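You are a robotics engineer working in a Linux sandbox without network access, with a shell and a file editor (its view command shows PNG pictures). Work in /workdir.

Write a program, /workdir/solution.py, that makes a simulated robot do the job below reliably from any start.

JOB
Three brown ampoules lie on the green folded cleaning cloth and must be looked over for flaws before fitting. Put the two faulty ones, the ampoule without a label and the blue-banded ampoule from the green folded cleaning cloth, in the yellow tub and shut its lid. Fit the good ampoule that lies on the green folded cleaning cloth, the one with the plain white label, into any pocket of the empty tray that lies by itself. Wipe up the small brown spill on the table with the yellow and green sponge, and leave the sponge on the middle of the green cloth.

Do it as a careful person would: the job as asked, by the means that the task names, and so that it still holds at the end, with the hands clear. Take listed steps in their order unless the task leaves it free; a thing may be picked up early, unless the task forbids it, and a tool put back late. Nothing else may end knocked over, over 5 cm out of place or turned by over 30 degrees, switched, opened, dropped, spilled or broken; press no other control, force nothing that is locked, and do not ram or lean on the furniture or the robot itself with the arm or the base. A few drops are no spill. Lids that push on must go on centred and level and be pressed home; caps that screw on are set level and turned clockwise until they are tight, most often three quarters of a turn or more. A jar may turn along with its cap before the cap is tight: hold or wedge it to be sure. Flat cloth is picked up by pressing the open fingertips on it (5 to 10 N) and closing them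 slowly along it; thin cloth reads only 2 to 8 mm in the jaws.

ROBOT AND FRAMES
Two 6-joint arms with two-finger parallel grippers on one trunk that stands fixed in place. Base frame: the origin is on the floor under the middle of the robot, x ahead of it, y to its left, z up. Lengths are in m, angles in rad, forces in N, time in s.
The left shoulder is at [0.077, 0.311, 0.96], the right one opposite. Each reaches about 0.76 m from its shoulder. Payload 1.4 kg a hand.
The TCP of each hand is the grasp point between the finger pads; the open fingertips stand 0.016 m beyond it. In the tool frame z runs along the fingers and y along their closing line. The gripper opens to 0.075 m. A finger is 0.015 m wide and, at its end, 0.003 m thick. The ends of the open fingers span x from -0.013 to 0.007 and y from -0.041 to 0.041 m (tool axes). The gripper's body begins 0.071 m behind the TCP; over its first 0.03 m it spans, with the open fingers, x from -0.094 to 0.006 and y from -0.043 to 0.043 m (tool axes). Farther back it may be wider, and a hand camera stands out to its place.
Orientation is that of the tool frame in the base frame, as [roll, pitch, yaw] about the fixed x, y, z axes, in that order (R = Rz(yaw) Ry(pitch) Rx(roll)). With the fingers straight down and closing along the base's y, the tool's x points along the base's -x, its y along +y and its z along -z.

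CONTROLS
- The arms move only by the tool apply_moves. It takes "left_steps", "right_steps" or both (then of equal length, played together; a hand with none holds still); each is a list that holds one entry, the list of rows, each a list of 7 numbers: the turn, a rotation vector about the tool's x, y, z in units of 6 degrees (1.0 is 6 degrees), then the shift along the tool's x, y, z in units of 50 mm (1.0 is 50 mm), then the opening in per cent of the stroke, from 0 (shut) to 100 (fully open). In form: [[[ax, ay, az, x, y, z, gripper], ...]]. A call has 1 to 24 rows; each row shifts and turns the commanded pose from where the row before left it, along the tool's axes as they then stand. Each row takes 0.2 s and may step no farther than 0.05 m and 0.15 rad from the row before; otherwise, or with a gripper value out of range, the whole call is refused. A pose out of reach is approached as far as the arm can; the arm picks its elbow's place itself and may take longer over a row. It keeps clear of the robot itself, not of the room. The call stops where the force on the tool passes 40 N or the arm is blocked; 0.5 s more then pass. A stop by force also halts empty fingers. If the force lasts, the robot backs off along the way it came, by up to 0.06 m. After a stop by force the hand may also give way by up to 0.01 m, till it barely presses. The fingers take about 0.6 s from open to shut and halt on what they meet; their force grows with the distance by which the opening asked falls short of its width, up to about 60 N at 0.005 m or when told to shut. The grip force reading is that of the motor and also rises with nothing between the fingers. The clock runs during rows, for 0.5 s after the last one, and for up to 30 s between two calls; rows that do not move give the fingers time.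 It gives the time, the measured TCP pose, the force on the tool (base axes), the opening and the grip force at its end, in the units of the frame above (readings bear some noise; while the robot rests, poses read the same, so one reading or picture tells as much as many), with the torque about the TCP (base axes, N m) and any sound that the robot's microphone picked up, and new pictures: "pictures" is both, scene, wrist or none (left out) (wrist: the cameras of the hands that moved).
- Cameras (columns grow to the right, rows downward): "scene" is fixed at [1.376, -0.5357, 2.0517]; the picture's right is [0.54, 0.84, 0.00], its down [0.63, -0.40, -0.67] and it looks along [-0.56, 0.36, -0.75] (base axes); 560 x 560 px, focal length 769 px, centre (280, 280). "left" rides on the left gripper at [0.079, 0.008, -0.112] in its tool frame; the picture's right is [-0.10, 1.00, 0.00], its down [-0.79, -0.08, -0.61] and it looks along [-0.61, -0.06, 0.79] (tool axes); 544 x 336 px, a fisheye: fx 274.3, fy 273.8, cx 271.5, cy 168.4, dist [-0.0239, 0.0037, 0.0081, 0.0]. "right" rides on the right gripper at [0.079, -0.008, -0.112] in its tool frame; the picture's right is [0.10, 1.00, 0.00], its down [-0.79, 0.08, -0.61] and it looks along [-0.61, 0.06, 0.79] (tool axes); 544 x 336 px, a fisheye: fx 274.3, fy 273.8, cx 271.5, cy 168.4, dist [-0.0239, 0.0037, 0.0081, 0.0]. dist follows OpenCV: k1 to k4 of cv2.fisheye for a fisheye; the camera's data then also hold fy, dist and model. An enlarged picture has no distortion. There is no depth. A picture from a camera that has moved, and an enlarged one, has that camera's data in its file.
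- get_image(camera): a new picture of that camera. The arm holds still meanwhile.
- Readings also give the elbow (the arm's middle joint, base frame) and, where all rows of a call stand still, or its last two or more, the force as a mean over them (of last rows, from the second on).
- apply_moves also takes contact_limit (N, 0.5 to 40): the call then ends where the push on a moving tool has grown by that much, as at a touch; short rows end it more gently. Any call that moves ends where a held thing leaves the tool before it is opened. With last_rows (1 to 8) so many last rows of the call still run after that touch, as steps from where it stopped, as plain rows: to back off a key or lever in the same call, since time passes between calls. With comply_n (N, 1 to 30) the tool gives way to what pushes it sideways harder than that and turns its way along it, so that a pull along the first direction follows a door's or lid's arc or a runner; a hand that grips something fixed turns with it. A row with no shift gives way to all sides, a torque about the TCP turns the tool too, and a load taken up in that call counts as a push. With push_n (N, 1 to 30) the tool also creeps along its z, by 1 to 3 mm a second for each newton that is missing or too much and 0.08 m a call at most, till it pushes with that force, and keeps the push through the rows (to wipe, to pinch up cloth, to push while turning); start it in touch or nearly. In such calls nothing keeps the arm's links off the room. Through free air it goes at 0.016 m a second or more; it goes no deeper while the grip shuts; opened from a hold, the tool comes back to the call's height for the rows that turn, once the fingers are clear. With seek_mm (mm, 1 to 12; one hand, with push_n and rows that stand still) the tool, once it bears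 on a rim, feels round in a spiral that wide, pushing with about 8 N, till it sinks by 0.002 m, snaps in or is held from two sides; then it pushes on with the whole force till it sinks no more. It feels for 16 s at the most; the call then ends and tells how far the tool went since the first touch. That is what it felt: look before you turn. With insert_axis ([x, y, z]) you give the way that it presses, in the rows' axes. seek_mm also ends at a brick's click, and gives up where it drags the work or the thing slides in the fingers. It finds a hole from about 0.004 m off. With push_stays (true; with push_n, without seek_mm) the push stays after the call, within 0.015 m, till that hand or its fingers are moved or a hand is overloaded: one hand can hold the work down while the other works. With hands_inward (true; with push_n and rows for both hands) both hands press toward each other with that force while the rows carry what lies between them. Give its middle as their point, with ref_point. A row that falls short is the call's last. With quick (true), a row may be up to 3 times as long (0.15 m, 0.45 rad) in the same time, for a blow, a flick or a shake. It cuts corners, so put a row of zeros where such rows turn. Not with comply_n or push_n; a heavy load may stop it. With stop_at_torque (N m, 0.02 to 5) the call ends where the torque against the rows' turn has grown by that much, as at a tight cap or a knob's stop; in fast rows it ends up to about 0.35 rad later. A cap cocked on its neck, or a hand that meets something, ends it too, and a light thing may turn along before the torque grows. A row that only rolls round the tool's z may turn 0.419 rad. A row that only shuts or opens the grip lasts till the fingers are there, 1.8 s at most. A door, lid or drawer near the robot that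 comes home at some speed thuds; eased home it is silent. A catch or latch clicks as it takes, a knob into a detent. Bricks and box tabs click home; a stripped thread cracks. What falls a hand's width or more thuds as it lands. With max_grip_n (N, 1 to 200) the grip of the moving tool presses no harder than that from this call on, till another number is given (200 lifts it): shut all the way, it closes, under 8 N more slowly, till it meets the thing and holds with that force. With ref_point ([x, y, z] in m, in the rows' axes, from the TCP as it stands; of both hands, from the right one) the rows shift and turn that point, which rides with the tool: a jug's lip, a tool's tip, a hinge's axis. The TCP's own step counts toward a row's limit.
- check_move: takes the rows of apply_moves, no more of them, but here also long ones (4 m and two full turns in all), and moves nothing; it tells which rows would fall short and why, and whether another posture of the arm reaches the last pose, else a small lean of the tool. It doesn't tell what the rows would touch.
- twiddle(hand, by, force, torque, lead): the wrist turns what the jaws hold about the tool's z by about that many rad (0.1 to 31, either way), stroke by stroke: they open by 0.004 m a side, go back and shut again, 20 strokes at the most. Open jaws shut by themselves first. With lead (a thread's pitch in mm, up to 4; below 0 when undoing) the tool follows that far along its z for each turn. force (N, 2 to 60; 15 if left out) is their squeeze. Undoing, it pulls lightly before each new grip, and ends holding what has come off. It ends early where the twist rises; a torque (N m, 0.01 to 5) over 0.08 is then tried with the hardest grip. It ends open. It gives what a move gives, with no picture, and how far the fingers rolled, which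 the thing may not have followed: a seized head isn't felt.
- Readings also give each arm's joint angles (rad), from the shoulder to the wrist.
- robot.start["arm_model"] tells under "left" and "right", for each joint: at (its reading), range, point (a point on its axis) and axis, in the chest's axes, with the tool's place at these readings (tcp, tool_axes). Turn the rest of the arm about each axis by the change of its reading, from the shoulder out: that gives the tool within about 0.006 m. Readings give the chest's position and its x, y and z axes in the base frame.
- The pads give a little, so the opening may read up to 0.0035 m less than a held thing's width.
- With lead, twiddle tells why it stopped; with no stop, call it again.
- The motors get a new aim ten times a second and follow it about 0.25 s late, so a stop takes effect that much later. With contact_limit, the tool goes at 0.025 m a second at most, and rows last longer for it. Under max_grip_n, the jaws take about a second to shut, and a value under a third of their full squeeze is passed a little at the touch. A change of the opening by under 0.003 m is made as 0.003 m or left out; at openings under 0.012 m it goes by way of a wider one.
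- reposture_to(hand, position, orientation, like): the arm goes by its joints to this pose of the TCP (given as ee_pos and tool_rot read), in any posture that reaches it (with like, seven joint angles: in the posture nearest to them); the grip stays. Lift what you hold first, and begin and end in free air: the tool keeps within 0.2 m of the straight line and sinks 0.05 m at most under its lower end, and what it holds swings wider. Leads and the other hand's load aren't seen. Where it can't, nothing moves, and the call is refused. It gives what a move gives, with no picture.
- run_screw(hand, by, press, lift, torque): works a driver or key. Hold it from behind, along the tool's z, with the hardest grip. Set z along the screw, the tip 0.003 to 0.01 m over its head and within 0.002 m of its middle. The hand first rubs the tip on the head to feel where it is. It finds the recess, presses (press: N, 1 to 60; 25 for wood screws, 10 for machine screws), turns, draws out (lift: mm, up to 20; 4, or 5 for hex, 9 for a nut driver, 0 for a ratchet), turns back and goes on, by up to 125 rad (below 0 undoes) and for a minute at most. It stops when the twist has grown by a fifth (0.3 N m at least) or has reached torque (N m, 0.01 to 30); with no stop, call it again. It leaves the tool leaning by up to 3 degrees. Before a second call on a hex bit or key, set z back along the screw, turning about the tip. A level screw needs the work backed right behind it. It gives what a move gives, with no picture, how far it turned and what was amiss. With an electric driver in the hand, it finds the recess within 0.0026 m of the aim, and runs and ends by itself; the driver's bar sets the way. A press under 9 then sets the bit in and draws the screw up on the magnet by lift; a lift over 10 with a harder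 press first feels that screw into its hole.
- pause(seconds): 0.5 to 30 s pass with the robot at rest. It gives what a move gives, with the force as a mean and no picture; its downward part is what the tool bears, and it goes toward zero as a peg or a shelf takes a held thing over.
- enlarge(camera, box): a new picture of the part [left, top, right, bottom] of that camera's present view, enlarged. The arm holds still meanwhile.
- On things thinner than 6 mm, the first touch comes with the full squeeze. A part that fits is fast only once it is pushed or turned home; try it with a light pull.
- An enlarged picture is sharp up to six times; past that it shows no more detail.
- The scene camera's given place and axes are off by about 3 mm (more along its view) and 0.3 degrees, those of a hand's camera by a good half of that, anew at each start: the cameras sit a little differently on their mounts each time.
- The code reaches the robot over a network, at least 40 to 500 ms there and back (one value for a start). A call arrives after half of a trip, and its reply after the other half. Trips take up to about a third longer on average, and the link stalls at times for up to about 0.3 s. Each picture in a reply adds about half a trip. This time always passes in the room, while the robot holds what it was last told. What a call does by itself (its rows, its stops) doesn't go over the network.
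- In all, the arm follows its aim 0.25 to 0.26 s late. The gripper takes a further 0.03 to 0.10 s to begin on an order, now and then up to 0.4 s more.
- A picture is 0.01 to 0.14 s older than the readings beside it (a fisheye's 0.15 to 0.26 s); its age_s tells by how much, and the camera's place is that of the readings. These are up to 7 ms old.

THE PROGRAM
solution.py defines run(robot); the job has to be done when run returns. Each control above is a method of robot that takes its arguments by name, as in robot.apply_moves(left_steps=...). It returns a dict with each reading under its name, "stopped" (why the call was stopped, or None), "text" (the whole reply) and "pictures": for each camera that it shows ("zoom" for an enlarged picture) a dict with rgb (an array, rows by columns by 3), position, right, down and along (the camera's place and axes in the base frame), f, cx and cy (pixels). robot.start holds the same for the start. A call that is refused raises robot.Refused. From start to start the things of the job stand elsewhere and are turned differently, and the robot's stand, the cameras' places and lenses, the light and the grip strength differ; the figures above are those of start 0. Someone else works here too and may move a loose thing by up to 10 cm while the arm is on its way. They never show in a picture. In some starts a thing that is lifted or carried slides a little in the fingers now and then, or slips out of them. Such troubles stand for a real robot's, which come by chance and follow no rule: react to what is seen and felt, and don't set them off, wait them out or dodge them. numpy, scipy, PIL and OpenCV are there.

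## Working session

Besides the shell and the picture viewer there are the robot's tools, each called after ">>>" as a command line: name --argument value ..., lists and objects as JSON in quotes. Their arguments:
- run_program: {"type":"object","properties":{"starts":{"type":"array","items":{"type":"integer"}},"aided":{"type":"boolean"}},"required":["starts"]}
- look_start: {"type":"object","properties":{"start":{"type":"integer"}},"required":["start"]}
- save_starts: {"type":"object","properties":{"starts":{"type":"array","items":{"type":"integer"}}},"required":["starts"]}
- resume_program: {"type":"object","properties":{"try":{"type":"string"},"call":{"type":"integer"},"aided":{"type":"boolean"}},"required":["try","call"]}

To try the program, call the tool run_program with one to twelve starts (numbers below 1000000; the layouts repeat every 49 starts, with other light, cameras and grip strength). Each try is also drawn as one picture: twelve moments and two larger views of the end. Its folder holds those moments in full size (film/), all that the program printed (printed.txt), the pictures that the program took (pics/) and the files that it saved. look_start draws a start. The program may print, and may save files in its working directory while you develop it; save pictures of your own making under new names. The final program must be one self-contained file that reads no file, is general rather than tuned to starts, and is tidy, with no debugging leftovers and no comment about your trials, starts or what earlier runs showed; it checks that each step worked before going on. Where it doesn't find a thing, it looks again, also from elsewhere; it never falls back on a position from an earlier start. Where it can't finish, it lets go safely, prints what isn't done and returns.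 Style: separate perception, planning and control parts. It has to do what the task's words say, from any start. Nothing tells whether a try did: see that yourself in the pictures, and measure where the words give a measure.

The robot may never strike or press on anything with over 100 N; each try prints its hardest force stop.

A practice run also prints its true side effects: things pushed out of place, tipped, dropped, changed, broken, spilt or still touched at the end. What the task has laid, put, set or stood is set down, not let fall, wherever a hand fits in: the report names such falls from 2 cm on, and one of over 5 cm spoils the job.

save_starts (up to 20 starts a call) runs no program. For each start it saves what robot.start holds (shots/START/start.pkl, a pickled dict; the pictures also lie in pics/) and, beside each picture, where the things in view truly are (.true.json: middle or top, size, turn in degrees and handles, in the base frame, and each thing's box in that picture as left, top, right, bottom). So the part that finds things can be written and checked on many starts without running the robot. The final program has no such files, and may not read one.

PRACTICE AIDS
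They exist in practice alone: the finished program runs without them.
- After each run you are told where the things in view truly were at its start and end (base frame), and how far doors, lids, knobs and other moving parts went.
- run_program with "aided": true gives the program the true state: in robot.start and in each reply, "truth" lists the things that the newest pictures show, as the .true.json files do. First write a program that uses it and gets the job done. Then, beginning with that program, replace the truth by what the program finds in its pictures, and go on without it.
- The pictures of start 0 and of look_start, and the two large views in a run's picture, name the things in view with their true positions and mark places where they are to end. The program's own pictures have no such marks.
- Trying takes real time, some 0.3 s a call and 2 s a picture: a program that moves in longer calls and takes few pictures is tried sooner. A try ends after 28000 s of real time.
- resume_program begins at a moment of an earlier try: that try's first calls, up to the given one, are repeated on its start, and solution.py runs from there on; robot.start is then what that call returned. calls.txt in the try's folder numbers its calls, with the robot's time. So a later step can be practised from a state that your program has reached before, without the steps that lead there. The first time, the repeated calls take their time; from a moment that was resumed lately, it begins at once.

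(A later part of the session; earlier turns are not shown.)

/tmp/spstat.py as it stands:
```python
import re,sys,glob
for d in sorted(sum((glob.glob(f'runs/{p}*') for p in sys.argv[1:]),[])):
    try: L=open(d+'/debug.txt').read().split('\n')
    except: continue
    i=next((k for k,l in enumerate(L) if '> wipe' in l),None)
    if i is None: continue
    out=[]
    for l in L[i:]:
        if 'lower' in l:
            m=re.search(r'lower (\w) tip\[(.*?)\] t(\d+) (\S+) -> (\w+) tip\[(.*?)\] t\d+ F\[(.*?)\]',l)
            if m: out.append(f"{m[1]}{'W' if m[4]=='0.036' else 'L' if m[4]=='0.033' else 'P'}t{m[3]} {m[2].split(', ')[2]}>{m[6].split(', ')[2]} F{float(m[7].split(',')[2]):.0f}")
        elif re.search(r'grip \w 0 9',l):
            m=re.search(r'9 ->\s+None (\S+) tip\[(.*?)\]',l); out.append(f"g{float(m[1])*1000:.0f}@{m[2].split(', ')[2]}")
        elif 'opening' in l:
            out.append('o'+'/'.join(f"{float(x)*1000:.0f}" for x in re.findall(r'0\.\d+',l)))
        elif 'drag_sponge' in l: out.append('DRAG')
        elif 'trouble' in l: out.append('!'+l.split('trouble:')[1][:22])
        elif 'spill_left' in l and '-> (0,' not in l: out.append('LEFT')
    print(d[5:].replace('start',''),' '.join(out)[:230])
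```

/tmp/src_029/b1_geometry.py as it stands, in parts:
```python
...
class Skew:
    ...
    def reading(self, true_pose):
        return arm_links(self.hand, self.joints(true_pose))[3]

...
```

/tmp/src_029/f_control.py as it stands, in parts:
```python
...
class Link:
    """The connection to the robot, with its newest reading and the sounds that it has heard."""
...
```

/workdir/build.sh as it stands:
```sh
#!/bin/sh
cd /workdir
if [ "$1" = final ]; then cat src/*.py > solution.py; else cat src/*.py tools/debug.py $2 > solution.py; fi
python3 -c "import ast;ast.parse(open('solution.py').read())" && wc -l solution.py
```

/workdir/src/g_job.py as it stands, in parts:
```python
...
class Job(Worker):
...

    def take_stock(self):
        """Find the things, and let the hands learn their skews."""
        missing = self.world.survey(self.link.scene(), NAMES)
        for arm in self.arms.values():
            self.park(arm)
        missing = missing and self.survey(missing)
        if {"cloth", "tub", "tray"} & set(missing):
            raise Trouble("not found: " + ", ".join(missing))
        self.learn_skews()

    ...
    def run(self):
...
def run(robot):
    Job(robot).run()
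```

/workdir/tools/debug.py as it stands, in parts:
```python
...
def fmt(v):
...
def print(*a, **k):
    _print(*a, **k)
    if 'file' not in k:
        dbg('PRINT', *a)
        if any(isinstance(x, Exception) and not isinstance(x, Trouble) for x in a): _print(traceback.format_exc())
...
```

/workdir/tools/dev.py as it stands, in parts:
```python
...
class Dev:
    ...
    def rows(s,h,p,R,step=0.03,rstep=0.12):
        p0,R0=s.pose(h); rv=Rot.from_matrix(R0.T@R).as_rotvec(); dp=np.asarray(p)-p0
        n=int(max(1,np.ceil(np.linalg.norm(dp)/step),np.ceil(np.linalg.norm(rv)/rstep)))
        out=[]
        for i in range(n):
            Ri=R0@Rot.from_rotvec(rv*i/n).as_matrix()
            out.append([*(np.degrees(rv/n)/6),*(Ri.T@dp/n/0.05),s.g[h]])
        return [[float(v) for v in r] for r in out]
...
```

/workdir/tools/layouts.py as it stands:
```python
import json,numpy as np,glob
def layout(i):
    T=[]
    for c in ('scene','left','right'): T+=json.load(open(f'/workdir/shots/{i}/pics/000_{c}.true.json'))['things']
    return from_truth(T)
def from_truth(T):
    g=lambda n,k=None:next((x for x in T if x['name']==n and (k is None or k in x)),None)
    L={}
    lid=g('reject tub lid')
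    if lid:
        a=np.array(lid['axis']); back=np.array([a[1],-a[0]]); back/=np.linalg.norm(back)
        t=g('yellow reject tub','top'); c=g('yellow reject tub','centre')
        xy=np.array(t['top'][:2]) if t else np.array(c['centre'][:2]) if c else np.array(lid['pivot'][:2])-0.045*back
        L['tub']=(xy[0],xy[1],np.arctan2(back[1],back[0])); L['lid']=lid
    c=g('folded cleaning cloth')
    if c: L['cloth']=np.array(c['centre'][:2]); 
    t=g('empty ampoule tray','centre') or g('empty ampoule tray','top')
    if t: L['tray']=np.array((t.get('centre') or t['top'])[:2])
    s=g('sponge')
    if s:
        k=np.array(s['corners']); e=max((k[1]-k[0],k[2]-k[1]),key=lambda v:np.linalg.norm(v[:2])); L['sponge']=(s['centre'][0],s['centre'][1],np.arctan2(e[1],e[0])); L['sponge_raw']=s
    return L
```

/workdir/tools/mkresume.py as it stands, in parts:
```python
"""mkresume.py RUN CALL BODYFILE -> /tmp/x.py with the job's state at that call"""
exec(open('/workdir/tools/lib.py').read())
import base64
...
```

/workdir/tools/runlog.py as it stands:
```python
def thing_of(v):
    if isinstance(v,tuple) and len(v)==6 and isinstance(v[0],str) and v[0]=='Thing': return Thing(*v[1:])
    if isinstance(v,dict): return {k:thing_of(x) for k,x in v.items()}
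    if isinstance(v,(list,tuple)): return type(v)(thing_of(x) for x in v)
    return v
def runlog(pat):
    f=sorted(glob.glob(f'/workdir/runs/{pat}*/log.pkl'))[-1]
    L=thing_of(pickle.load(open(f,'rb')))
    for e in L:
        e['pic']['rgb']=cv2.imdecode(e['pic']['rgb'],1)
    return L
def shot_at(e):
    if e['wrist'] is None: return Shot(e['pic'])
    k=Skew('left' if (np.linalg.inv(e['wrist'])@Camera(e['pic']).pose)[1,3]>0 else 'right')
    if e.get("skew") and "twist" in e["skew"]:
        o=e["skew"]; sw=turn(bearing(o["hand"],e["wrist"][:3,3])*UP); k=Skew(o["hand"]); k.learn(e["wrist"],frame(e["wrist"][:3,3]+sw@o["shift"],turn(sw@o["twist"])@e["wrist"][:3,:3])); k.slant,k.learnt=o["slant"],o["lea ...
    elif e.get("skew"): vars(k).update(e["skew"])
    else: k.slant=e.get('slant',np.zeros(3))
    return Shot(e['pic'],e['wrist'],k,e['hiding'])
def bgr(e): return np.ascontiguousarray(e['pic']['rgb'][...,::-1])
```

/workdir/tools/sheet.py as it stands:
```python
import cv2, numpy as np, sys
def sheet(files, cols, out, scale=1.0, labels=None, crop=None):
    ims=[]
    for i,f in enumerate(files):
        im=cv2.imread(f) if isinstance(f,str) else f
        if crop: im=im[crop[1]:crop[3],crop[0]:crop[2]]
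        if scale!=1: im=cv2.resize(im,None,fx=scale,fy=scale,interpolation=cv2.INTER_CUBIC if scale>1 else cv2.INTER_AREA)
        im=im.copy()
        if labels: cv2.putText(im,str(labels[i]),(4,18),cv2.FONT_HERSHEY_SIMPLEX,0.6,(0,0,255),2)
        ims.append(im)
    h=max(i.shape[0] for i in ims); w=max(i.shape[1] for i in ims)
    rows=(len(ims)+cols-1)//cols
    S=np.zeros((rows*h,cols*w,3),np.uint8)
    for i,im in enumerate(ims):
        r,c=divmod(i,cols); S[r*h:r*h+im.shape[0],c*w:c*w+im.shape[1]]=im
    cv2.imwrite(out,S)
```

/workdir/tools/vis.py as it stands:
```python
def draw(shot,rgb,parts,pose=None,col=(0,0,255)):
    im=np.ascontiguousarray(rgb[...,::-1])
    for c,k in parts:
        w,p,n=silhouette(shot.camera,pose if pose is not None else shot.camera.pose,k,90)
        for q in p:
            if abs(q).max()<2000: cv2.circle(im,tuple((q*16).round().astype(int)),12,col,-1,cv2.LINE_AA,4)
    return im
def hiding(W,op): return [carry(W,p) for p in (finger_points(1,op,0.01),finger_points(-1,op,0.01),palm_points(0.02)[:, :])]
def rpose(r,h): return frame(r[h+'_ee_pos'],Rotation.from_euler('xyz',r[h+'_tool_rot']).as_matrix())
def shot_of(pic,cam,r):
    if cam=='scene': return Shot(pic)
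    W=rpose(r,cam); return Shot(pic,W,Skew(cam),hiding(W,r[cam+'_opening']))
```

>>> run_program --starts '[544777,594400,700058,712345,723451,734512]'

```text
start 544777: the program ran to its end; ended at 311 s after 227 calls; force stops 0; side effects: none; picture: runs/032_start544777/film.png
truly, at the start (base frame, m): unlabelled ampoule middle [0.496, 0.22, 0.745], turned -90.0 degrees; blue-banded ampoule middle [0.496, 0.17, 0.745], turned -90.0 degrees; reject tub lid middle [0.586, 0.034, 0.856], turned to 120.2 degrees (shut 0.0, open 125.0); ampoule middle [0.496, 0.115, 0.745], turned -90.0 degrees; empty ampoule tray top [0.44, -0.03, 0.721], turned -90.0 degrees; sponge middle [0.688, -0.294, 0.736]; folded cleaning cloth middle [0.49, 0.17, 0.73], turned -90.0 degrees; empty ampoule tray middle [0.44, -0.03, 0.723], turned -90.0 degrees; yellow reject tub middle [0.583, -0.037, 0.767], turned -3.0 degrees; long carton flap middle [0.646, 0.628, 0.874], turned to 128.0 degrees (shut 0.0, open 170.0)
truly, at the end (base frame, m): yellow reject tub top [0.583, -0.036, 0.723], turned -3.0 degrees; reject tub lid middle [0.583, -0.04, 0.817], turned to -0.0 degrees (shut 0.0, open 125.0); ampoule middle [0.439, -0.036, 0.726], turned -90.0 degrees; empty ampoule tray top [0.44, -0.03, 0.721], turned -90.0 degrees; sponge middle [0.5, 0.174, 0.756]; folded cleaning cloth middle [0.491, 0.167, 0.73], turned -90.0 degrees; long carton flap middle [0.646, 0.628, 0.874], turned to 128.0 degrees (shut 0.0, open 170.0)
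truly, parts that move: reject tub lid turns from 0 (shut) to 125 (open) degrees: 120.2 at the start, -0 to 120.2 on the way, -0 at the end; long carton flap turns from 0 (shut) to 170 (open) degrees: 128 at the start, 128 to 128 on the way, 128 at the end; carton side panel turns from 86 (shut) to 0 (open) degrees: 1.2 at the start, 1.2 to 86 on the way, 1.2 at the end; carton end flap turns from 0 (shut) to 92 (open) degrees: 0 at the start, 0 to 90 on the way, 90 at the end; carton front panel turns from 86 (shut) to 0 (open) degrees: 1.2 at the start, 1.2 to 86 on the way, 1.2 at the end; carton side panel turns from 86 (shut) to 0 (open) degrees: 86 at the start, 86 to 86 on the way, 86 at the end; carton end flap turns from 0 (shut) to 92 (open) degrees: 90 at the start, 90 to 90 on the way, 90 at the end; carton end flap turns from 0 (shut) to 92 (open) degrees: 90 at the start, 90 to 90 on the way, 90 at the end
done: find the things
done: put the ampoule without a label in the tub
done: put the blue-banded ampoule in the tub
done: shut the tub's lid
done: fit the good ampoule into the tray
done: wipe up the spill
done: leave the sponge on the middle of the cloth
done: clear the hands

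start 594400: the program ran to its end; ended at 344 s after 226 calls; force stops 0; side effects: none; picture: runs/032_start594400/film.png
truly, at the start (base frame, m): unlabelled ampoule middle [0.396, 0.22, 0.745], turned -90.0 degrees; yellow reject tub top [0.463, -0.189, 0.723], turned 90.0 degrees; blue-banded ampoule middle [0.396, 0.17, 0.745], turned -90.0 degrees; reject tub lid middle [0.393, -0.189, 0.856], turned to 120.2 degrees (shut 0.0, open 125.0); ampoule middle [0.396, 0.115, 0.745], turned -90.0 degrees; empty ampoule tray top [0.34, -0.03, 0.721], turned -90.0 degrees; sponge middle [0.422, -0.356, 0.736]; folded cleaning cloth middle [0.39, 0.17, 0.73], turned -90.0 degrees; yellow reject tub middle [0.464, -0.189, 0.767], turned 90.0 degrees; empty ampoule tray middle [0.34, -0.03, 0.723], turned -90.0 degrees; long carton flap middle [0.546, 0.628, 0.874], turned to 128.0 degrees (shut 0.0, open 170.0); short carton flap middle [0.414, 0.791, 0.824], turned to 3.9 degrees (shut 0.0, open 170.0); ampoule middle [0.508, 0.715, 0.782], turned -106.0 degrees; ampoule middle [0.509, 0.728, 0.775], turned 124.0 degrees; ampoule middle [0.617, 0.366, 0.73], turned 4.0 degrees
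truly, at the end (base frame, m): yellow reject tub top [0.463, -0.189, 0.723], turned 90.0 degrees; reject tub lid middle [0.467, -0.189, 0.817], turned to -0.0 degrees (shut 0.0, open 125.0); ampoule middle [0.34, -0.037, 0.726], turned 88.0 degrees; empty ampoule tray top [0.34, -0.03, 0.721], turned -91.0 degrees; sponge middle [0.4, 0.176, 0.756]; folded cleaning cloth middle [0.391, 0.166, 0.73], turned -90.0 degrees; long carton flap middle [0.546, 0.628, 0.874], turned to 128.0 degrees (shut 0.0, open 170.0); carton side panel middle [0.555, -0.432, 0.73], turned to 1.2 degrees (shut 86.0, open 0.0); yellow reject tub middle [0.464, -0.189, 0.767], turned 90.0 degrees; carton end flap middle [0.567, -0.521, 0.721], turned to 90.0 degrees (shut 0.0, open 92.0); carton front panel middle [0.587, -0.44, 0.738], turned to 1.2 degrees (shut 86.0, open 0.0); open medicine carton middle [0.587, -0.44, 0.72], turned 76.0 degrees
truly, parts that move: reject tub lid turns from 0 (shut) to 125 (open) degrees: 120.2 at the start, -0 to 120.2 on the way, -0 at the end; long carton flap turns from 0 (shut) to 170 (open) degrees: 128 at the start, 128 to 140 on the way, 128 at the end; short carton flap turns from 0 (shut) to 170 (open) degrees: 3.9 at the start, 3.9 to 3.9 on the way, 3.9 at the end; carton side panel turns from 86 (shut) to 0 (open) degrees: 1.2 at the start, 1.2 to 86 on the way, 1.2 at the end; carton end flap turns from 0 (shut) to 92 (open) degrees: 90 at the start, 0 to 90 on the way, 90 at the end; carton front panel turns from 86 (shut) to 0 (open) degrees: 1.2 at the start, 1.2 to 86 on the way, 1.2 at the end; carton side panel turns from 86 (shut) to 0 (open) degrees: 86 at the start, 86 to 86 on the way, 86 at the end; carton side panel turns from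 86 (shut) to 0 (open) degrees: 1.2 at the start, 1.2 to 1.2 on the way, 1.2 at the end
done: find the things
done: put the ampoule without a label in the tub
done: put the blue-banded ampoule in the tub
done: shut the tub's lid
done: fit the good ampoule into the tray
done: wipe up the spill
done: leave the sponge on the middle of the cloth
done: clear the hands

start 700058: the program ran to its end; ended at 360 s after 224 calls; force stops 0; side effects: none; picture: runs/032_start700058/film.png
truly, at the start (base frame, m): unlabelled ampoule middle [0.496, 0.22, 0.745], turned -90.0 degrees; yellow reject tub top [0.583, -0.036, 0.723], turned -3.0 degrees; blue-banded ampoule middle [0.496, 0.17, 0.745], turned -90.0 degrees; reject tub lid middle [0.586, 0.034, 0.856], turned to 120.2 degrees (shut 0.0, open 125.0); ampoule middle [0.496, 0.115, 0.745], turned -90.0 degrees; empty ampoule tray top [0.44, -0.03, 0.721], turned -90.0 degrees; sponge middle [0.688, -0.294, 0.736]; folded cleaning cloth middle [0.49, 0.17, 0.73], turned -90.0 degrees; empty ampoule tray middle [0.44, -0.03, 0.723], turned -90.0 degrees; yellow reject tub middle [0.583, -0.037, 0.767], turned -3.0 degrees; long carton flap middle [0.646, 0.628, 0.874], turned to 128.0 degrees (shut 0.0, open 170.0)
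truly, at the end (base frame, m): yellow reject tub top [0.583, -0.036, 0.723], turned -3.0 degrees; reject tub lid middle [0.583, -0.04, 0.817], turned to -0.0 degrees (shut 0.0, open 125.0); ampoule middle [0.438, -0.037, 0.726], turned 90.0 degrees; empty ampoule tray top [0.439, -0.03, 0.721], turned -90.0 degrees; sponge middle [0.495, 0.163, 0.756]; folded cleaning cloth middle [0.491, 0.167, 0.73], turned -90.0 degrees; long carton flap middle [0.646, 0.628, 0.874], turned to 128.0 degrees (shut 0.0, open 170.0)
truly, parts that move: reject tub lid turns from 0 (shut) to 125 (open) degrees: 120.2 at the start, -0 to 120.2 on the way, -0 at the end; long carton flap turns from 0 (shut) to 170 (open) degrees: 128 at the start, 128 to 128 on the way, 128 at the end; carton side panel turns from 86 (shut) to 0 (open) degrees: 86 at the start, 86 to 86 on the way, 86 at the end; carton front panel turns from 86 (shut) to 0 (open) degrees: 86 at the start, 1.2 to 86 on the way, 1.2 at the end; carton end flap turns from 0 (shut) to 92 (open) degrees: 90 at the start, 90 to 90 on the way, 90 at the end; carton end flap turns from 0 (shut) to 92 (open) degrees: 90 at the start, 90 to 90 on the way, 90 at the end; carton side panel turns from 86 (shut) to 0 (open) degrees: 86 at the start, 86 to 86 on the way, 86 at the end; carton side panel turns from 86 (shut) to 0 (open) degrees: 86 at the start, 1.2 to 86 on the way, 1.2 at the end
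done: find the things
done: put the ampoule without a label in the tub
done: put the blue-banded ampoule in the tub
done: shut the tub's lid
done: fit the good ampoule into the tray
done: wipe up the spill
done: leave the sponge on the middle of the cloth
done: clear the hands

start 712345: the program ran to its end; ended at 363 s after 224 calls; force stops 0; side effects: none; picture: runs/032_start712345/film.png
truly, at the start (base frame, m): unlabelled ampoule middle [0.396, 0.27, 0.745], turned -90.0 degrees; blue-banded ampoule middle [0.396, 0.22, 0.745], turned -90.0 degrees; reject tub lid middle [0.598, -0.033, 0.856], turned to 120.2 degrees (shut 0.0, open 125.0); ampoule middle [0.396, 0.165, 0.745], turned -90.0 degrees; empty ampoule tray top [0.34, 0.02, 0.721], turned -90.0 degrees; sponge middle [0.416, -0.303, 0.736]; folded cleaning cloth middle [0.39, 0.22, 0.73], turned -90.0 degrees; empty ampoule tray middle [0.34, 0.02, 0.723], turned -90.0 degrees; yellow reject tub middle [0.528, -0.043, 0.767], turned -82.0 degrees; long carton flap middle [0.546, 0.678, 0.874], turned to 128.0 degrees (shut 0.0, open 170.0); short carton flap middle [0.414, 0.841, 0.824], turned to 3.9 degrees (shut 0.0, open 170.0)
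truly, at the end (base frame, m): yellow reject tub top [0.528, -0.044, 0.723], turned -82.0 degrees; reject tub lid middle [0.525, -0.044, 0.817], turned to -0.0 degrees (shut 0.0, open 125.0); ampoule middle [0.339, 0.017, 0.726], turned 89.0 degrees; empty ampoule tray top [0.339, 0.024, 0.721], turned -91.0 degrees; sponge middle [0.388, 0.212, 0.756]; folded cleaning cloth middle [0.391, 0.216, 0.73], turned -90.0 degrees; long carton flap middle [0.546, 0.678, 0.874], turned to 128.0 degrees (shut 0.0, open 170.0); carton side panel middle [0.555, -0.382, 0.73], turned to 1.2 degrees (shut 86.0, open 0.0); carton front panel middle [0.587, -0.39, 0.738], turned to 1.2 degrees (shut 86.0, open 0.0)
truly, parts that move: reject tub lid turns from 0 (shut) to 125 (open) degrees: 120.2 at the start, -0 to 120.2 on the way, -0 at the end; long carton flap turns from 0 (shut) to 170 (open) degrees: 128 at the start, 128 to 128 on the way, 128 at the end; short carton flap turns from 0 (shut) to 170 (open) degrees: 3.9 at the start, 3.9 to 3.9 on the way, 3.9 at the end; carton side panel turns from 86 (shut) to 0 (open) degrees: 1.2 at the start, 1.2 to 86 on the way, 1.2 at the end; carton end flap turns from 0 (shut) to 92 (open) degrees: 90 at the start, 0 to 90 on the way, 90 at the end; carton front panel turns from 86 (shut) to 0 (open) degrees: 1.2 at the start, 1.2 to 86 on the way, 1.2 at the end; carton end flap turns from 0 (shut) to 92 (open) degrees: 90 at the start, 90 to 90 on the way, 90 at the end; carton end flap turns from 0 (shut) to 92 (open) degrees: 90 at the start, 90 to 90 on the way, 90 at the end
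done: find the things
done: put the ampoule without a label in the tub
done: put the blue-banded ampoule in the tub
done: shut the tub's lid
done: fit the good ampoule into the tray
done: wipe up the spill
done: leave the sponge on the middle of the cloth
done: clear the hands

start 723451: the program ran to its end; ended at 322 s after 232 calls; force stops 0; side effects: none; picture: runs/032_start723451/film.png
truly, at the start (base frame, m): unlabelled ampoule middle [0.446, 0.22, 0.745], turned -90.0 degrees; blue-banded ampoule middle [0.446, 0.17, 0.745], turned -90.0 degrees; reject tub lid middle [0.588, -0.031, 0.856], turned to 120.2 degrees (shut 0.0, open 125.0); ampoule middle [0.446, 0.115, 0.745], turned -90.0 degrees; empty ampoule tray top [0.39, -0.03, 0.721], turned -90.0 degrees; sponge middle [0.542, -0.256, 0.736]; folded cleaning cloth middle [0.44, 0.17, 0.73], turned -90.0 degrees; empty ampoule tray middle [0.39, -0.03, 0.723], turned -90.0 degrees; yellow reject tub middle [0.541, -0.085, 0.767], turned -41.0 degrees; long carton flap middle [0.596, 0.628, 0.874], turned to 128.0 degrees (shut 0.0, open 170.0); short carton flap middle [0.464, 0.791, 0.824], turned to 3.9 degrees (shut 0.0, open 170.0)
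truly, at the end (base frame, m): yellow reject tub top [0.542, -0.085, 0.723], turned -41.0 degrees; reject tub lid middle [0.54, -0.087, 0.817], turned to -0.0 degrees (shut 0.0, open 125.0); ampoule middle [0.391, -0.037, 0.726], turned 91.0 degrees; empty ampoule tray top [0.389, -0.03, 0.721], turned -90.0 degrees; sponge middle [0.445, 0.168, 0.756]; folded cleaning cloth middle [0.443, 0.17, 0.73], turned -90.0 degrees; long carton flap middle [0.596, 0.628, 0.874], turned to 128.0 degrees (shut 0.0, open 170.0); carton side panel middle [0.605, -0.432, 0.73], turned to 1.2 degrees (shut 86.0, open 0.0)
truly, parts that move: reject tub lid turns from 0 (shut) to 125 (open) degrees: 120.2 at the start, -0 to 120.2 on the way, -0 at the end; long carton flap turns from 0 (shut) to 170 (open) degrees: 128 at the start, 128 to 128 on the way, 128 at the end; short carton flap turns from 0 (shut) to 170 (open) degrees: 3.9 at the start, 3.9 to 3.9 on the way, 3.9 at the end; carton side panel turns from 86 (shut) to 0 (open) degrees: 1.2 at the start, 1.2 to 86 on the way, 1.2 at the end; carton side panel turns from 86 (shut) to 0 (open) degrees: 86 at the start, 86 to 86 on the way, 86 at the end; carton front panel turns from 86 (shut) to 0 (open) degrees: 86 at the start, 1.2 to 86 on the way, 1.2 at the end; carton end flap turns from 0 (shut) to 92 (open) degrees: 90 at the start, 90 to 90 on the way, 90 at the end; carton end flap turns from 0 (shut) to 92 (open) degrees: 90 at the start, 90 to 90 on the way, 90 at the end
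done: find the things
done: put the ampoule without a label in the tub
done: put the blue-banded ampoule in the tub
done: shut the tub's lid
done: fit the good ampoule into the tray
done: wipe up the spill
done: leave the sponge on the middle of the cloth
done: clear the hands

start 734512: the program ran to its end; ended at 350 s after 214 calls; force stops 0; side effects: none; picture: runs/032_start734512/film.png
truly, at the start (base frame, m): unlabelled ampoule middle [0.446, 0.22, 0.745], turned -90.0 degrees; yellow reject tub top [0.533, -0.073, 0.723], turned -61.0 degrees; blue-banded ampoule middle [0.446, 0.17, 0.745], turned -90.0 degrees; reject tub lid middle [0.594, -0.039, 0.856], turned to 120.2 degrees (shut 0.0, open 125.0); ampoule middle [0.446, 0.115, 0.745], turned -90.0 degrees; empty ampoule tray top [0.39, -0.03, 0.721], turned -90.0 degrees; sponge middle [0.49, -0.333, 0.736]; folded cleaning cloth middle [0.44, 0.17, 0.73], turned -90.0 degrees; empty ampoule tray middle [0.39, -0.03, 0.723], turned -90.0 degrees; yellow reject tub middle [0.532, -0.073, 0.767], turned -61.0 degrees; long carton flap middle [0.596, 0.628, 0.874], turned to 128.0 degrees (shut 0.0, open 170.0); short carton flap middle [0.464, 0.791, 0.824], turned to 3.9 degrees (shut 0.0, open 170.0)
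truly, at the end (base frame, m): yellow reject tub top [0.532, -0.073, 0.723], turned -61.0 degrees; reject tub lid middle [0.53, -0.075, 0.817], turned to -0.0 degrees (shut 0.0, open 125.0); ampoule middle [0.391, -0.038, 0.726], turned 91.0 degrees; empty ampoule tray top [0.391, -0.031, 0.721], turned -90.0 degrees; sponge middle [0.438, 0.17, 0.756]; folded cleaning cloth middle [0.442, 0.167, 0.73], turned -90.0 degrees; long carton flap middle [0.596, 0.628, 0.874], turned to 128.0 degrees (shut 0.0, open 170.0); carton side panel middle [0.605, -0.432, 0.73], turned to 1.2 degrees (shut 86.0, open 0.0)
truly, parts that move: reject tub lid turns from 0 (shut) to 125 (open) degrees: 120.2 at the start, -0 to 120.2 on the way, -0 at the end; long carton flap turns from 0 (shut) to 170 (open) degrees: 128 at the start, 128 to 128 on the way, 128 at the end; short carton flap turns from 0 (shut) to 170 (open) degrees: 3.9 at the start, 3.9 to 3.9 on the way, 3.9 at the end; carton side panel turns from 86 (shut) to 0 (open) degrees: 1.2 at the start, 1.2 to 86 on the way, 1.2 at the end; carton side panel turns from 86 (shut) to 0 (open) degrees: 1.2 at the start, 1.2 to 1.2 on the way, 1.2 at the end; carton end flap turns from 0 (shut) to 92 (open) degrees: 0 at the start, 0 to 90 on the way, 90 at the end; carton front panel turns from 86 (shut) to 0 (open) degrees: 1.2 at the start, 1.2 to 86 on the way, 1.2 at the end; carton side panel turns from 86 (shut) to 0 (open) degrees: 1.2 at the start, 1.2 to 1.2 on the way, 1.2 at the end
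done: find the things
done: put the ampoule without a label in the tub
done: put the blue-banded ampoule in the tub
done: shut the tub's lid
done: fit the good ampoule into the tray
done: wipe up the spill
done: leave the sponge on the middle of the cloth
done: clear the hands
```

```bash
cd /workdir; python3 /tmp/spstat.py 032; grep -h "sponge_shift" runs/032*/debug.txt | cut -c1-80; grep -c trouble runs/032*/debug.txt; cat > /tmp/jump.py <<'E'
exec(open('/workdir/tools/lib.py').read())
import re
n=0
for d in sorted(glob.glob('runs/0[123]*')):
    try: txt=open(d+'/debug.txt').read()
    except: continue
    if 'take_stock' not in txt: continue
    n+=1; L=layout(int(d.split('start')[1])%49); out=[]
    pre=txt.split('sponge\n')[0] if 0 else txt
    cut=min([k for k in (txt.find('> pick R sponge'),txt.find('> pick L sponge'),txt.find('> drag')) if k>0] or [len(txt)])
    k2=txt.find('lower',cut); k2=k2 if k2>0 else len(txt)
    for name,part in (('sponge',txt[:k2]),('tub',txt),('tray',txt),('cloth',txt)):
        m=re.findall(name+r'\[(-?\d+), (-?\d+),',part)
        if m and name in L:
            e=np.array(m[-1],float)-1000*np.array(L[name][:2])
            if np.linalg.norm(e)>25: out.append(f'{name} {e.round()}')
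    if out: print(d[5:],out)
print(n)
E
python3 /tmp/jump.py; grep -l "slipped\|left the tool" runs/*/debug.txt
```

```text
032_544777 DRAG RPt45 764>751 F5 RPt36 732>720 F3 g48@727 RWt36 740>718 F9 RLt36 758>756 F2
032_594400 RPt30 731>717 F6 g48@726 o21/45 RWt30 739>717 F14 RLt30 757>746 F5
032_700058 DRAG RPt45 764>756 F2 RPt36 732>720 F5 g48@725 RWt36 740>718 F10 RLt36 758>749 F2
032_712345 RPt36 731>722 F20 g46@732 RWt36 739>724 F11 o21/40 o21/37 RLt36 757>760 F5
032_723451 RPt30 731>721 F7 g47@728 RWt30 739>720 F10 RLt30 757>751 F3
032_734512 RPt30 731>724 F8 g49@730 o21/46 RWt30 739>724 F15 RLt30 757>755 F3
[157]     sponge_shift R -> [-2.3, 0.4, 0.0] 
[181]     sponge_shift R -> [-1.3, 0.6, 0.0] 
[171]     sponge_shift R -> [-0.2, -0.5, 0.0] 
[155]     sponge_shift R -> [-0.5, 3.6, 0.0] 
[175]     sponge_shift R -> [-1.2, 1.0, 0.0] 
[181]     sponge_shift R -> [0.3, 0.2, 0.0] 
[184]     sponge_shift R -> [0.0, 1.9, 0.0] 
[172]     sponge_shift R -> [1.3, 3.3, 0.0] 
runs/032_start544777/debug.txt:0
runs/032_start594400/debug.txt:0
runs/032_start700058/debug.txt:0
runs/032_start712345/debug.txt:0
runs/032_start723451/debug.txt:0
runs/032_start734512/debug.txt:0
020_start166 ['cloth [  0. -27.]']
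020_start93 ['cloth [-14. -31.]']
020_start98 ['cloth [ 38. -25.]']
021_start98 ['tub [-15. 111.]']
025_start188 ['tray [ 31. -43.]']
027_start188 ['sponge [ -2. -25.]']
028_start157 ['sponge [-10. -25.]']
028_start188 ['sponge [-14. -24.]']
62
runs/019_start49/debug.txt
```

```bash
cd /workdir; grep -B6 -A6 "slipped\|left the tool" runs/019_start49/debug.txt | cut -c1-200 | head -30; cat > tools/sab.py <<'E'


# ---- self-made slips, for practice only
_plain_call = Link.call
SAB = {}
def sab_call(self, name, **kw):
    job = SAB.get('job')
    arm = job and next((a for a in job.arms.values() if a.load and a.hand + '_steps' in kw), None)
    if name == 'apply_moves' and arm and SAB['todo'].get(arm.load[0]) is not None:
        key = arm.hand + '_steps'; rows = kw[key][0]; left = SAB['todo'][arm.load[0]]
        if len(rows) <= left: SAB['todo'][arm.load[0]] -= len(rows)
        else:
            SAB['todo'][arm.load[0]] = None
            wide = 100 if arm.load[1] == 'sponge' else 28
            _plain_call(self, name, **{key: [rows[:left] + [rows[left][:6] + [wide]] + [[0] * 6 + [wide]] * 2]})
            print('SLIP', arm.load[0], fmt(arm.pose))
            r = _plain_call(self, name, **{key: [[[0] * 7]]})
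            return {**r, 'stopped': 'the thing has left the tool'}
    return _plain_call(self, name, **kw)
Link.call = sab_call
def MAIN(job):
    rng = np.random.default_rng(int(job.link.reading['pictures']['scene']['rgb'].sum()))
    SAB['job'] = job
    SAB['todo'] = {n: int(rng.integers(2, 20)) for n in (rng.choice(['bare', 'blue']), 'plain', 'sponge')}
    print(SAB['todo']); job.run()
E
./build.sh dev tools/sab.py
```

```text
[170]     lower R tip[442, -205, 746] t30 0.036 -> True tip[446, -204, 735] t31 F[-3.3, 0.3, 7.8]
[175]     go R tip[439, -365, 821] t7 -> None [-2.1, 0.3, -0.9]
[177]     spill_left #36 -> (0, [442.3, -205.2, 720.0], True) 
[177] PRINT done: wipe up the spill
[177] > rest_sponge 
[177] > inspect R cloth
[179] PRINT   trouble: the sponge slipped from the fingers
[179] > recover the sponge slipped from the fingers
[179] > rest_sponge 
[179] > inspect L sponge
[181]     go R tip[260, -470, 990] t0 -> None [-0.7, 0.7, -1.0]
[182]     go L tip[246, 204, 868] t7 -> None [-0.7, 0.2, 0.2]
[184]     sight #37 -> {} 
[185]     sight #38 -> {cloth[505, 158, 720] y0} 
2068 solution.py
```

>>> run_program --starts '[1001,1002,1003,1004,1005,1006]'

```text
start 1001: the program ran to its end; ended at 990 s after 560 calls; force stops 0; side effects: sponge tipped; sponge on the floor; sponge is still touched; sponge was dropped, not set down; sponge was laid on the spill, not wiped over it; picture: runs/033_start1001/film.png
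truly, at the start (base frame, m): unlabelled ampoule middle [0.496, 0.22, 0.745], turned -90.0 degrees; yellow reject tub top [0.623, -0.045, 0.723], turned 92.0 degrees; blue-banded ampoule middle [0.496, 0.17, 0.745], turned -90.0 degrees; reject tub lid middle [0.553, -0.047, 0.856], turned to 120.2 degrees (shut 0.0, open 125.0); ampoule middle [0.496, 0.115, 0.745], turned -90.0 degrees; empty ampoule tray top [0.44, -0.03, 0.721], turned -90.0 degrees; sponge middle [0.604, -0.175, 0.736]; folded cleaning cloth middle [0.49, 0.17, 0.73], turned -90.0 degrees; empty ampoule tray middle [0.44, -0.03, 0.723], turned -90.0 degrees; long carton flap middle [0.646, 0.628, 0.874], turned to 128.0 degrees (shut 0.0, open 170.0); yellow reject tub middle [0.624, -0.045, 0.767], turned 92.0 degrees; short carton flap middle [0.514, 0.791, 0.824], turned to 3.9 degrees (shut 0.0, open 170.0)
truly, at the end (base frame, m): yellow reject tub top [0.624, -0.045, 0.723], turned 92.0 degrees; reject tub lid middle [0.627, -0.045, 0.817], turned to -0.0 degrees (shut 0.0, open 125.0); ampoule middle [0.45, 0.054, 0.725], turned -91.0 degrees; empty ampoule tray top [0.44, -0.03, 0.721], turned -90.0 degrees; sponge middle [0.128, -0.249, 0.039]; folded cleaning cloth middle [0.49, 0.163, 0.73], turned -91.0 degrees; long carton flap middle [0.646, 0.628, 0.874], turned to 128.0 degrees (shut 0.0, open 170.0); short carton flap middle [0.514, 0.791, 0.824], turned to 3.9 degrees (shut 0.0, open 170.0)
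truly, parts that move: reject tub lid turns from 0 (shut) to 125 (open) degrees: 120.2 at the start, -0 to 120.2 on the way, -0 at the end; long carton flap turns from 0 (shut) to 170 (open) degrees: 128 at the start, 128 to 140 on the way, 128 at the end; short carton flap turns from 0 (shut) to 170 (open) degrees: 3.9 at the start, 3.9 to 3.9 on the way, 3.9 at the end; carton side panel turns from 86 (shut) to 0 (open) degrees: 86 at the start, 1.2 to 86 on the way, 86 at the end; carton front panel turns from 86 (shut) to 0 (open) degrees: 86 at the start, 1.2 to 86 on the way, 86 at the end; carton end flap turns from 0 (shut) to 92 (open) degrees: 90 at the start, 0 to 90 on the way, 90 at the end; carton side panel turns from 86 (shut) to 0 (open) degrees: 86 at the start, 86 to 86 on the way, 86 at the end; carton end flap turns from 0 (shut) to 92 (open) degrees: 0 at the start, 0 to 0 on the way, 0 at the end
{np.str_('blue'): 11, 'plain': 8, 'sponge': 15}
done: find the things
done: put the ampoule without a label in the tub
SLIP blue tip[543, 96, 806] t27
  trouble: the ampoule slipped from the fingers
done: put the blue-banded ampoule in the tub
done: shut the tub's lid
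SLIP plain tip[448, 54, 772] t11
  trouble: the ampoule slipped from the fingers
  trouble: the grip missed the ampoule
  trouble: no arm can take it there
  trouble: no arm can take it there
  trouble: no arm can take it there
NOT DONE: fit the good ampoule into the tray (no arm can take it there)
SLIP sponge tip[442, -270, 748] t36
  trouble: the sponge slipped from the fingers
  trouble: the sponge was not found
  trouble: the sponge was not found
  trouble: the sponge was not found
  trouble: the sponge was not found
NOT DONE: wipe up the spill (the sponge was not found)
  trouble: the sponge was not found
  trouble: the sponge was not found
  trouble: the sponge was not found
  trouble: the right arm was stopped (stopped in row 9 (right hand): the held thing left the tool; the commanded pose is now the measured one)
  trouble: the sponge was not found
NOT DONE: leave the sponge on the middle of the cloth (the sponge was not found)
done: clear the hands

start 1002: the program ran to its end; ended at 579 s after 320 calls; force stops 0; side effects: none; picture: runs/033_start1002/film.png
truly, at the start (base frame, m): unlabelled ampoule middle [0.446, 0.17, 0.745], turned -90.0 degrees; yellow reject tub top [0.536, -0.139, 0.723], turned -103.0 degrees; blue-banded ampoule middle [0.446, 0.12, 0.745], turned -90.0 degrees; reject tub lid middle [0.604, -0.155, 0.856], turned to 120.2 degrees (shut 0.0, open 125.0); ampoule middle [0.446, 0.065, 0.745], turned -90.0 degrees; empty ampoule tray top [0.39, -0.08, 0.721], turned -90.0 degrees; sponge middle [0.538, -0.294, 0.736]; folded cleaning cloth middle [0.44, 0.12, 0.73], turned -90.0 degrees; empty ampoule tray middle [0.39, -0.08, 0.723], turned -90.0 degrees; yellow reject tub middle [0.535, -0.139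, 0.767], turned -103.0 degrees; long carton flap middle [0.596, 0.578, 0.874], turned to 128.0 degrees (shut 0.0, open 170.0); short carton flap middle [0.464, 0.741, 0.824], turned to 3.9 degrees (shut 0.0, open 170.0)
truly, at the end (base frame, m): reject tub lid middle [0.532, -0.138, 0.817], turned to -0.0 degrees (shut 0.0, open 125.0); ampoule middle [0.403, -0.011, 0.725], turned -93.0 degrees; empty ampoule tray top [0.39, -0.087, 0.721], turned -91.0 degrees; sponge middle [0.446, 0.121, 0.756]; folded cleaning cloth middle [0.442, 0.118, 0.73], turned -90.0 degrees; carton side panel middle [0.605, -0.482, 0.73], turned to 1.2 degrees (shut 86.0, open 0.0)
truly, parts that move: reject tub lid turns from 0 (shut) to 125 (open) degrees: 120.2 at the start, -0 to 120.2 on the way, -0 at the end; long carton flap turns from 0 (shut) to 170 (open) degrees: 128 at the start, 128 to 128 on the way, 128 at the end; short carton flap turns from 0 (shut) to 170 (open) degrees: 3.9 at the start, 3.9 to 3.9 on the way, 3.9 at the end; carton side panel turns from 86 (shut) to 0 (open) degrees: 1.2 at the start, 1.2 to 86 on the way, 1.2 at the end; carton front panel turns from 86 (shut) to 0 (open) degrees: 86 at the start, 1.2 to 86 on the way, 1.2 at the end; carton end flap turns from 0 (shut) to 92 (open) degrees: 90 at the start, 0 to 90 on the way, 90 at the end; carton side panel turns from 86 (shut) to 0 (open) degrees: 86 at the start, 86 to 86 on the way, 86 at the end; carton end flap turns from 0 (shut) to 92 (open) degrees: 0 at the start, 0 to 0 on the way, 0 at the end
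{np.str_('blue'): 2, 'plain': 8, 'sponge': 8}
done: find the things
done: put the ampoule without a label in the tub
SLIP blue tip[425, 133, 760] t6
  trouble: the ampoule slipped from the fingers
done: put the blue-banded ampoule in the tub
done: shut the tub's lid
SLIP plain tip[399, 22, 788] t13
  trouble: the ampoule slipped from the fingers
  trouble: no grasp on the ampoule is within reach
  trouble: no grasp on the ampoule is within reach
  trouble: no grasp on the ampoule is within reach
  trouble: no grasp on the ampoule is within reach
NOT DONE: fit the good ampoule into the tray (no grasp on the ampoule is within reach)
SLIP sponge tip[450, -296, 771] t24
  trouble: the sponge slipped from the fingers
done: wipe up the spill
done: leave the sponge on the middle of the cloth
done: clear the hands

start 1003: the program ran to its end; ended at 626 s after 346 calls; force stops 1, the hardest at 40 N; side effects: none; picture: runs/033_start1003/film.png
truly, at the start (base frame, m): unlabelled ampoule middle [0.396, 0.22, 0.745], turned -90.0 degrees; yellow reject tub top [0.551, -0.011, 0.723], turned -82.0 degrees; blue-banded ampoule middle [0.396, 0.17, 0.745], turned -90.0 degrees; reject tub lid middle [0.62, -0.001, 0.856], turned to 120.2 degrees (shut 0.0, open 125.0); ampoule middle [0.396, 0.115, 0.745], turned -90.0 degrees; empty ampoule tray top [0.34, -0.03, 0.721], turned -90.0 degrees; sponge middle [0.549, -0.202, 0.736]; folded cleaning cloth middle [0.39, 0.17, 0.73], turned -90.0 degrees; empty ampoule tray middle [0.34, -0.03, 0.723], turned -90.0 degrees; long carton flap middle [0.546, 0.628, 0.874], turned to 128.0 degrees (shut 0.0, open 170.0); yellow reject tub middle [0.55, -0.011, 0.767], turned -82.0 degrees; short carton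 flap middle [0.414, 0.791, 0.824], turned to 3.9 degrees (shut 0.0, open 170.0)
truly, at the end (base frame, m): yellow reject tub top [0.549, -0.015, 0.723], turned -82.0 degrees; reject tub lid middle [0.546, -0.015, 0.817], turned to -0.0 degrees (shut 0.0, open 125.0); ampoule middle [0.338, -0.032, 0.726], turned 90.0 degrees; empty ampoule tray top [0.339, -0.038, 0.721], turned -91.0 degrees; sponge middle [0.396, 0.167, 0.756]; folded cleaning cloth middle [0.393, 0.168, 0.73], turned -90.0 degrees; long carton flap middle [0.546, 0.628, 0.874], turned to 128.0 degrees (shut 0.0, open 170.0); carton side panel middle [0.555, -0.432, 0.73], turned to 1.2 degrees (shut 86.0, open 0.0); carton end flap middle [0.567, -0.521, 0.721], turned to 90.0 degrees (shut 0.0, open 92.0); carton front panel middle [0.587, -0.44, 0.738], turned to 1.2 degrees (shut 86.0, open 0.0)
truly, parts that move: reject tub lid turns from 0 (shut) to 125 (open) degrees: 120.2 at the start, -0 to 120.2 on the way, -0 at the end; long carton flap turns from 0 (shut) to 170 (open) degrees: 128 at the start, 128 to 128 on the way, 128 at the end; short carton flap turns from 0 (shut) to 170 (open) degrees: 3.9 at the start, 3.9 to 3.9 on the way, 3.9 at the end; carton side panel turns from 86 (shut) to 0 (open) degrees: 1.2 at the start, 1.2 to 86 on the way, 1.2 at the end; carton end flap turns from 0 (shut) to 92 (open) degrees: 90 at the start, 0 to 90 on the way, 90 at the end; carton front panel turns from 86 (shut) to 0 (open) degrees: 1.2 at the start, 1.2 to 86 on the way, 1.2 at the end; carton side panel turns from 86 (shut) to 0 (open) degrees: 86 at the start, 86 to 86 on the way, 86 at the end; carton side panel turns from 86 (shut) to 0 (open) degrees: 1.2 at the start, 1.2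 to 1.2 on the way, 1.2 at the end
{np.str_('blue'): 3, 'plain': 7, 'sponge': 9}
done: find the things
done: put the ampoule without a label in the tub
SLIP blue tip[390, 167, 767] t6
  trouble: the ampoule slipped from the fingers
done: put the blue-banded ampoule in the tub
done: shut the tub's lid
SLIP plain tip[353, 75, 786] t3
  trouble: the ampoule slipped from the fingers
  trouble: no grasp on the ampoule is within reach
done: fit the good ampoule into the tray
SLIP sponge tip[455, -207, 776] t21
  trouble: the sponge slipped from the fingers
  trouble: the right arm was stopped (stopped in row 13 (right hand): the force on the tool passed its limit at 40 N (the readings are from after the stop); the commanded pose is now the measured one)
done: wipe up the spill
done: leave the sponge on the middle of the cloth
done: clear the hands

start 1004: the program ran to its end; ended at 438 s after 264 calls; force stops 0; side effects: none; picture: runs/033_start1004/film.png
truly, at the start (base frame, m): unlabelled ampoule middle [0.496, 0.17, 0.745], turned -90.0 degrees; yellow reject tub top [0.655, -0.117, 0.723], turned -128.0 degrees; blue-banded ampoule middle [0.496, 0.12, 0.745], turned -90.0 degrees; reject tub lid middle [0.71, -0.16, 0.856], turned to 120.2 degrees (shut 0.0, open 125.0); ampoule middle [0.496, 0.065, 0.745], turned -90.0 degrees; empty ampoule tray top [0.44, -0.08, 0.721], turned -90.0 degrees; sponge middle [0.618, -0.322, 0.736]; folded cleaning cloth middle [0.49, 0.12, 0.73], turned -90.0 degrees; empty ampoule tray middle [0.44, -0.08, 0.723], turned -90.0 degrees; long carton flap middle [0.646, 0.578, 0.874], turned to 128.0 degrees (shut 0.0, open 170.0); short carton flap middle [0.514, 0.741, 0.824], turned to 3.9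 degrees (shut 0.0, open 170.0)
truly, at the end (base frame, m): yellow reject tub top [0.655, -0.115, 0.723], turned -128.0 degrees; reject tub lid middle [0.652, -0.113, 0.817], turned to -0.0 degrees (shut 0.0, open 125.0); ampoule middle [0.44, -0.085, 0.726], turned -89.0 degrees; empty ampoule tray top [0.44, -0.079, 0.721], turned -90.0 degrees; sponge middle [0.484, 0.136, 0.756]; folded cleaning cloth middle [0.49, 0.151, 0.73], turned -91.0 degrees; long carton flap middle [0.646, 0.578, 0.874], turned to 128.0 degrees (shut 0.0, open 170.0)
truly, parts that move: reject tub lid turns from 0 (shut) to 125 (open) degrees: 120.2 at the start, -0 to 120.2 on the way, -0 at the end; long carton flap turns from 0 (shut) to 170 (open) degrees: 128 at the start, 128 to 128 on the way, 128 at the end; short carton flap turns from 0 (shut) to 170 (open) degrees: 3.9 at the start, 3.9 to 3.9 on the way, 3.9 at the end; carton side panel turns from 86 (shut) to 0 (open) degrees: 86 at the start, 1.2 to 86 on the way, 1.2 at the end; carton front panel turns from 86 (shut) to 0 (open) degrees: 86 at the start, 1.2 to 86 on the way, 86 at the end; carton end flap turns from 0 (shut) to 92 (open) degrees: 90 at the start, 0 to 90 on the way, 90 at the end; carton end flap turns from 0 (shut) to 92 (open) degrees: 90 at the start, 90 to 90 on the way, 90 at the end; carton end flap turns from 0 (shut) to 92 (open) degrees: 90 at the start, 90 to 90 on the way, 90 at the end
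{np.str_('blue'): 3, 'plain': 19, 'sponge': 18}
done: find the things
done: put the ampoule without a label in the tub
SLIP blue tip[487, 131, 766] t6
  trouble: the ampoule slipped from the fingers
done: put the blue-banded ampoule in the tub
done: shut the tub's lid
SLIP plain tip[440, -79, 741] t30
  trouble: the ampoule slipped from the fingers
done: fit the good ampoule into the tray
SLIP sponge tip[458, -304, 740] t36
  trouble: the sponge slipped from the fingers
done: wipe up the spill
done: leave the sponge on the middle of the cloth
done: clear the hands

start 1005: the program ran to its end; ended at 448 s after 304 calls; force stops 0; side effects: none; picture: runs/033_start1005/film.png
truly, at the start (base frame, m): unlabelled ampoule middle [0.496, 0.27, 0.745], turned -90.0 degrees; yellow reject tub top [0.639, -0.04, 0.723], turned 145.0 degrees; blue-banded ampoule middle [0.496, 0.22, 0.745], turned -90.0 degrees; reject tub lid middle [0.598, -0.097, 0.856], turned to 120.2 degrees (shut 0.0, open 125.0); ampoule middle [0.496, 0.165, 0.745], turned -90.0 degrees; empty ampoule tray top [0.44, 0.02, 0.721], turned -90.0 degrees; sponge middle [0.628, -0.237, 0.736]; folded cleaning cloth middle [0.49, 0.22, 0.73], turned -90.0 degrees; empty ampoule tray middle [0.44, 0.02, 0.723], turned -90.0 degrees; yellow reject tub middle [0.639, -0.04, 0.767], turned 145.0 degrees
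truly, at the end (base frame, m): yellow reject tub top [0.64, -0.038, 0.723], turned 144.0 degrees; reject tub lid middle [0.642, -0.036, 0.817], turned to -0.0 degrees (shut 0.0, open 125.0); ampoule middle [0.439, 0.013, 0.726], turned -91.0 degrees; empty ampoule tray top [0.44, 0.019, 0.721], turned -90.0 degrees; sponge middle [0.487, 0.232, 0.756]; folded cleaning cloth middle [0.491, 0.214, 0.73], turned -90.0 degrees
truly, parts that move: reject tub lid turns from 0 (shut) to 125 (open) degrees: 120.2 at the start, -0 to 120.2 on the way, -0 at the end; carton side panel turns from 86 (shut) to 0 (open) degrees: 86 at the start, 86 to 86 on the way, 86 at the end; carton front panel turns from 86 (shut) to 0 (open) degrees: 86 at the start, 1.2 to 86 on the way, 1.2 at the end; carton end flap turns from 0 (shut) to 92 (open) degrees: 90 at the start, 90 to 90 on the way, 90 at the end; carton end flap turns from 0 (shut) to 92 (open) degrees: 90 at the start, 90 to 90 on the way, 90 at the end; carton side panel turns from 86 (shut) to 0 (open) degrees: 86 at the start, 86 to 86 on the way, 86 at the end; carton side panel turns from 86 (shut) to 0 (open) degrees: 1.2 at the start, 1.2 to 1.2 on the way, 1.2 at the end; carton end flap turns from 0 (shut) to 92 (open) degrees: 0 at the start, 0 to 0 on the way, 0 at the end
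{np.str_('bare'): 14, 'plain': 3, 'sponge': 15}
done: find the things
SLIP bare tip[590, 163, 807] t32
  trouble: the ampoule slipped from the fingers
done: put the ampoule without a label in the tub
done: put the blue-banded ampoule in the tub
done: shut the tub's lid
SLIP plain tip[488, 173, 765] t6
  trouble: the ampoule slipped from the fingers
done: fit the good ampoule into the tray
SLIP sponge tip[459, -207, 789] t34
  trouble: the sponge slipped from the fingers
done: wipe up the spill
done: leave the sponge on the middle of the cloth
done: clear the hands

start 1006: the program ran to its end; ended at 1077 s after 592 calls; force stops 0; side effects: none; picture: runs/033_start1006/film.png
truly, at the start (base frame, m): unlabelled ampoule middle [0.396, 0.27, 0.745], turned -90.0 degrees; blue-banded ampoule middle [0.396, 0.22, 0.745], turned -90.0 degrees; reject tub lid middle [0.651, -0.094, 0.856], turned to 120.2 degrees (shut 0.0, open 125.0); ampoule middle [0.396, 0.165, 0.745], turned -90.0 degrees; empty ampoule tray top [0.34, 0.02, 0.721], turned -90.0 degrees; sponge middle [0.597, -0.219, 0.736]; folded cleaning cloth middle [0.39, 0.22, 0.73], turned -90.0 degrees; empty ampoule tray middle [0.34, 0.02, 0.723], turned -90.0 degrees; yellow reject tub middle [0.582, -0.076, 0.767], turned -104.0 degrees; carton end flap middle [0.605, -0.318, 0.729], turned to 0.0 degrees (shut 0.0, open 92.0); carton side panel middle [0.555, -0.382, 0.73], turned to 1.2 degrees (shut 86.0, open 0.0)
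truly, at the end (base frame, m): blue-banded ampoule middle [0.539, -0.016, 0.725], turned -70.0 degrees; reject tub lid middle [0.651, -0.094, 0.856], turned to 120.2 degrees (shut 0.0, open 125.0); ampoule middle [0.336, 0.018, 0.726], turned 85.0 degrees; empty ampoule tray top [0.338, 0.025, 0.721], turned -95.0 degrees; sponge middle [0.395, 0.233, 0.756]; folded cleaning cloth middle [0.389, 0.232, 0.73], turned -90.0 degrees; long carton flap middle [0.546, 0.678, 0.874], turned to 128.0 degrees (shut 0.0, open 170.0); carton side panel middle [0.555, -0.382, 0.73], turned to 1.2 degrees (shut 86.0, open 0.0); carton front panel middle [0.587, -0.39, 0.738], turned to 1.2 degrees (shut 86.0, open 0.0)
truly, parts that move: reject tub lid turns from 0 (shut) to 125 (open) degrees: 120.2 at the start, 120.2 to 120.2 on the way, 120.2 at the end; carton end flap turns from 0 (shut) to 92 (open) degrees: 0 at the start, 0 to 90 on the way, 0 at the end; carton side panel turns from 86 (shut) to 0 (open) degrees: 1.2 at the start, 1.2 to 86 on the way, 1.2 at the end; long carton flap turns from 0 (shut) to 170 (open) degrees: 128 at the start, 128 to 128 on the way, 128 at the end; short carton flap turns from 0 (shut) to 170 (open) degrees: 3.9 at the start, 3.9 to 3.9 on the way, 3.9 at the end; carton front panel turns from 86 (shut) to 0 (open) degrees: 1.2 at the start, 1.2 to 86 on the way, 1.2 at the end; carton side panel turns from 86 (shut) to 0 (open) degrees: 1.2 at the start, 1.2 to 1.2 on the way, 1.2 at the end; carton end flap turns from 0 (shut) to 92 (open) degrees: 0 at the start, 0 to 0 on the way, 0 at the end
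{np.str_('blue'): 13, 'plain': 15, 'sponge': 18}
done: find the things
done: put the ampoule without a label in the tub
SLIP blue tip[484, 115, 810] t25
  trouble: the ampoule slipped from the fingers
  trouble: no arm can take it there
  trouble: no arm can take it there
  trouble: no arm can take it there
  trouble: no arm can take it there
NOT DONE: put the blue-banded ampoule in the tub (no arm can take it there)
NOT DONE: shut the tub's lid (an earlier step is not done)
SLIP plain tip[340, 18, 757] t28
  trouble: the ampoule slipped from the fingers
done: fit the good ampoule into the tray
SLIP sponge tip[384, -193, 742] t35
  trouble: the sponge slipped from the fingers
done: wipe up the spill
done: leave the sponge on the middle of the cloth
done: clear the hands
```

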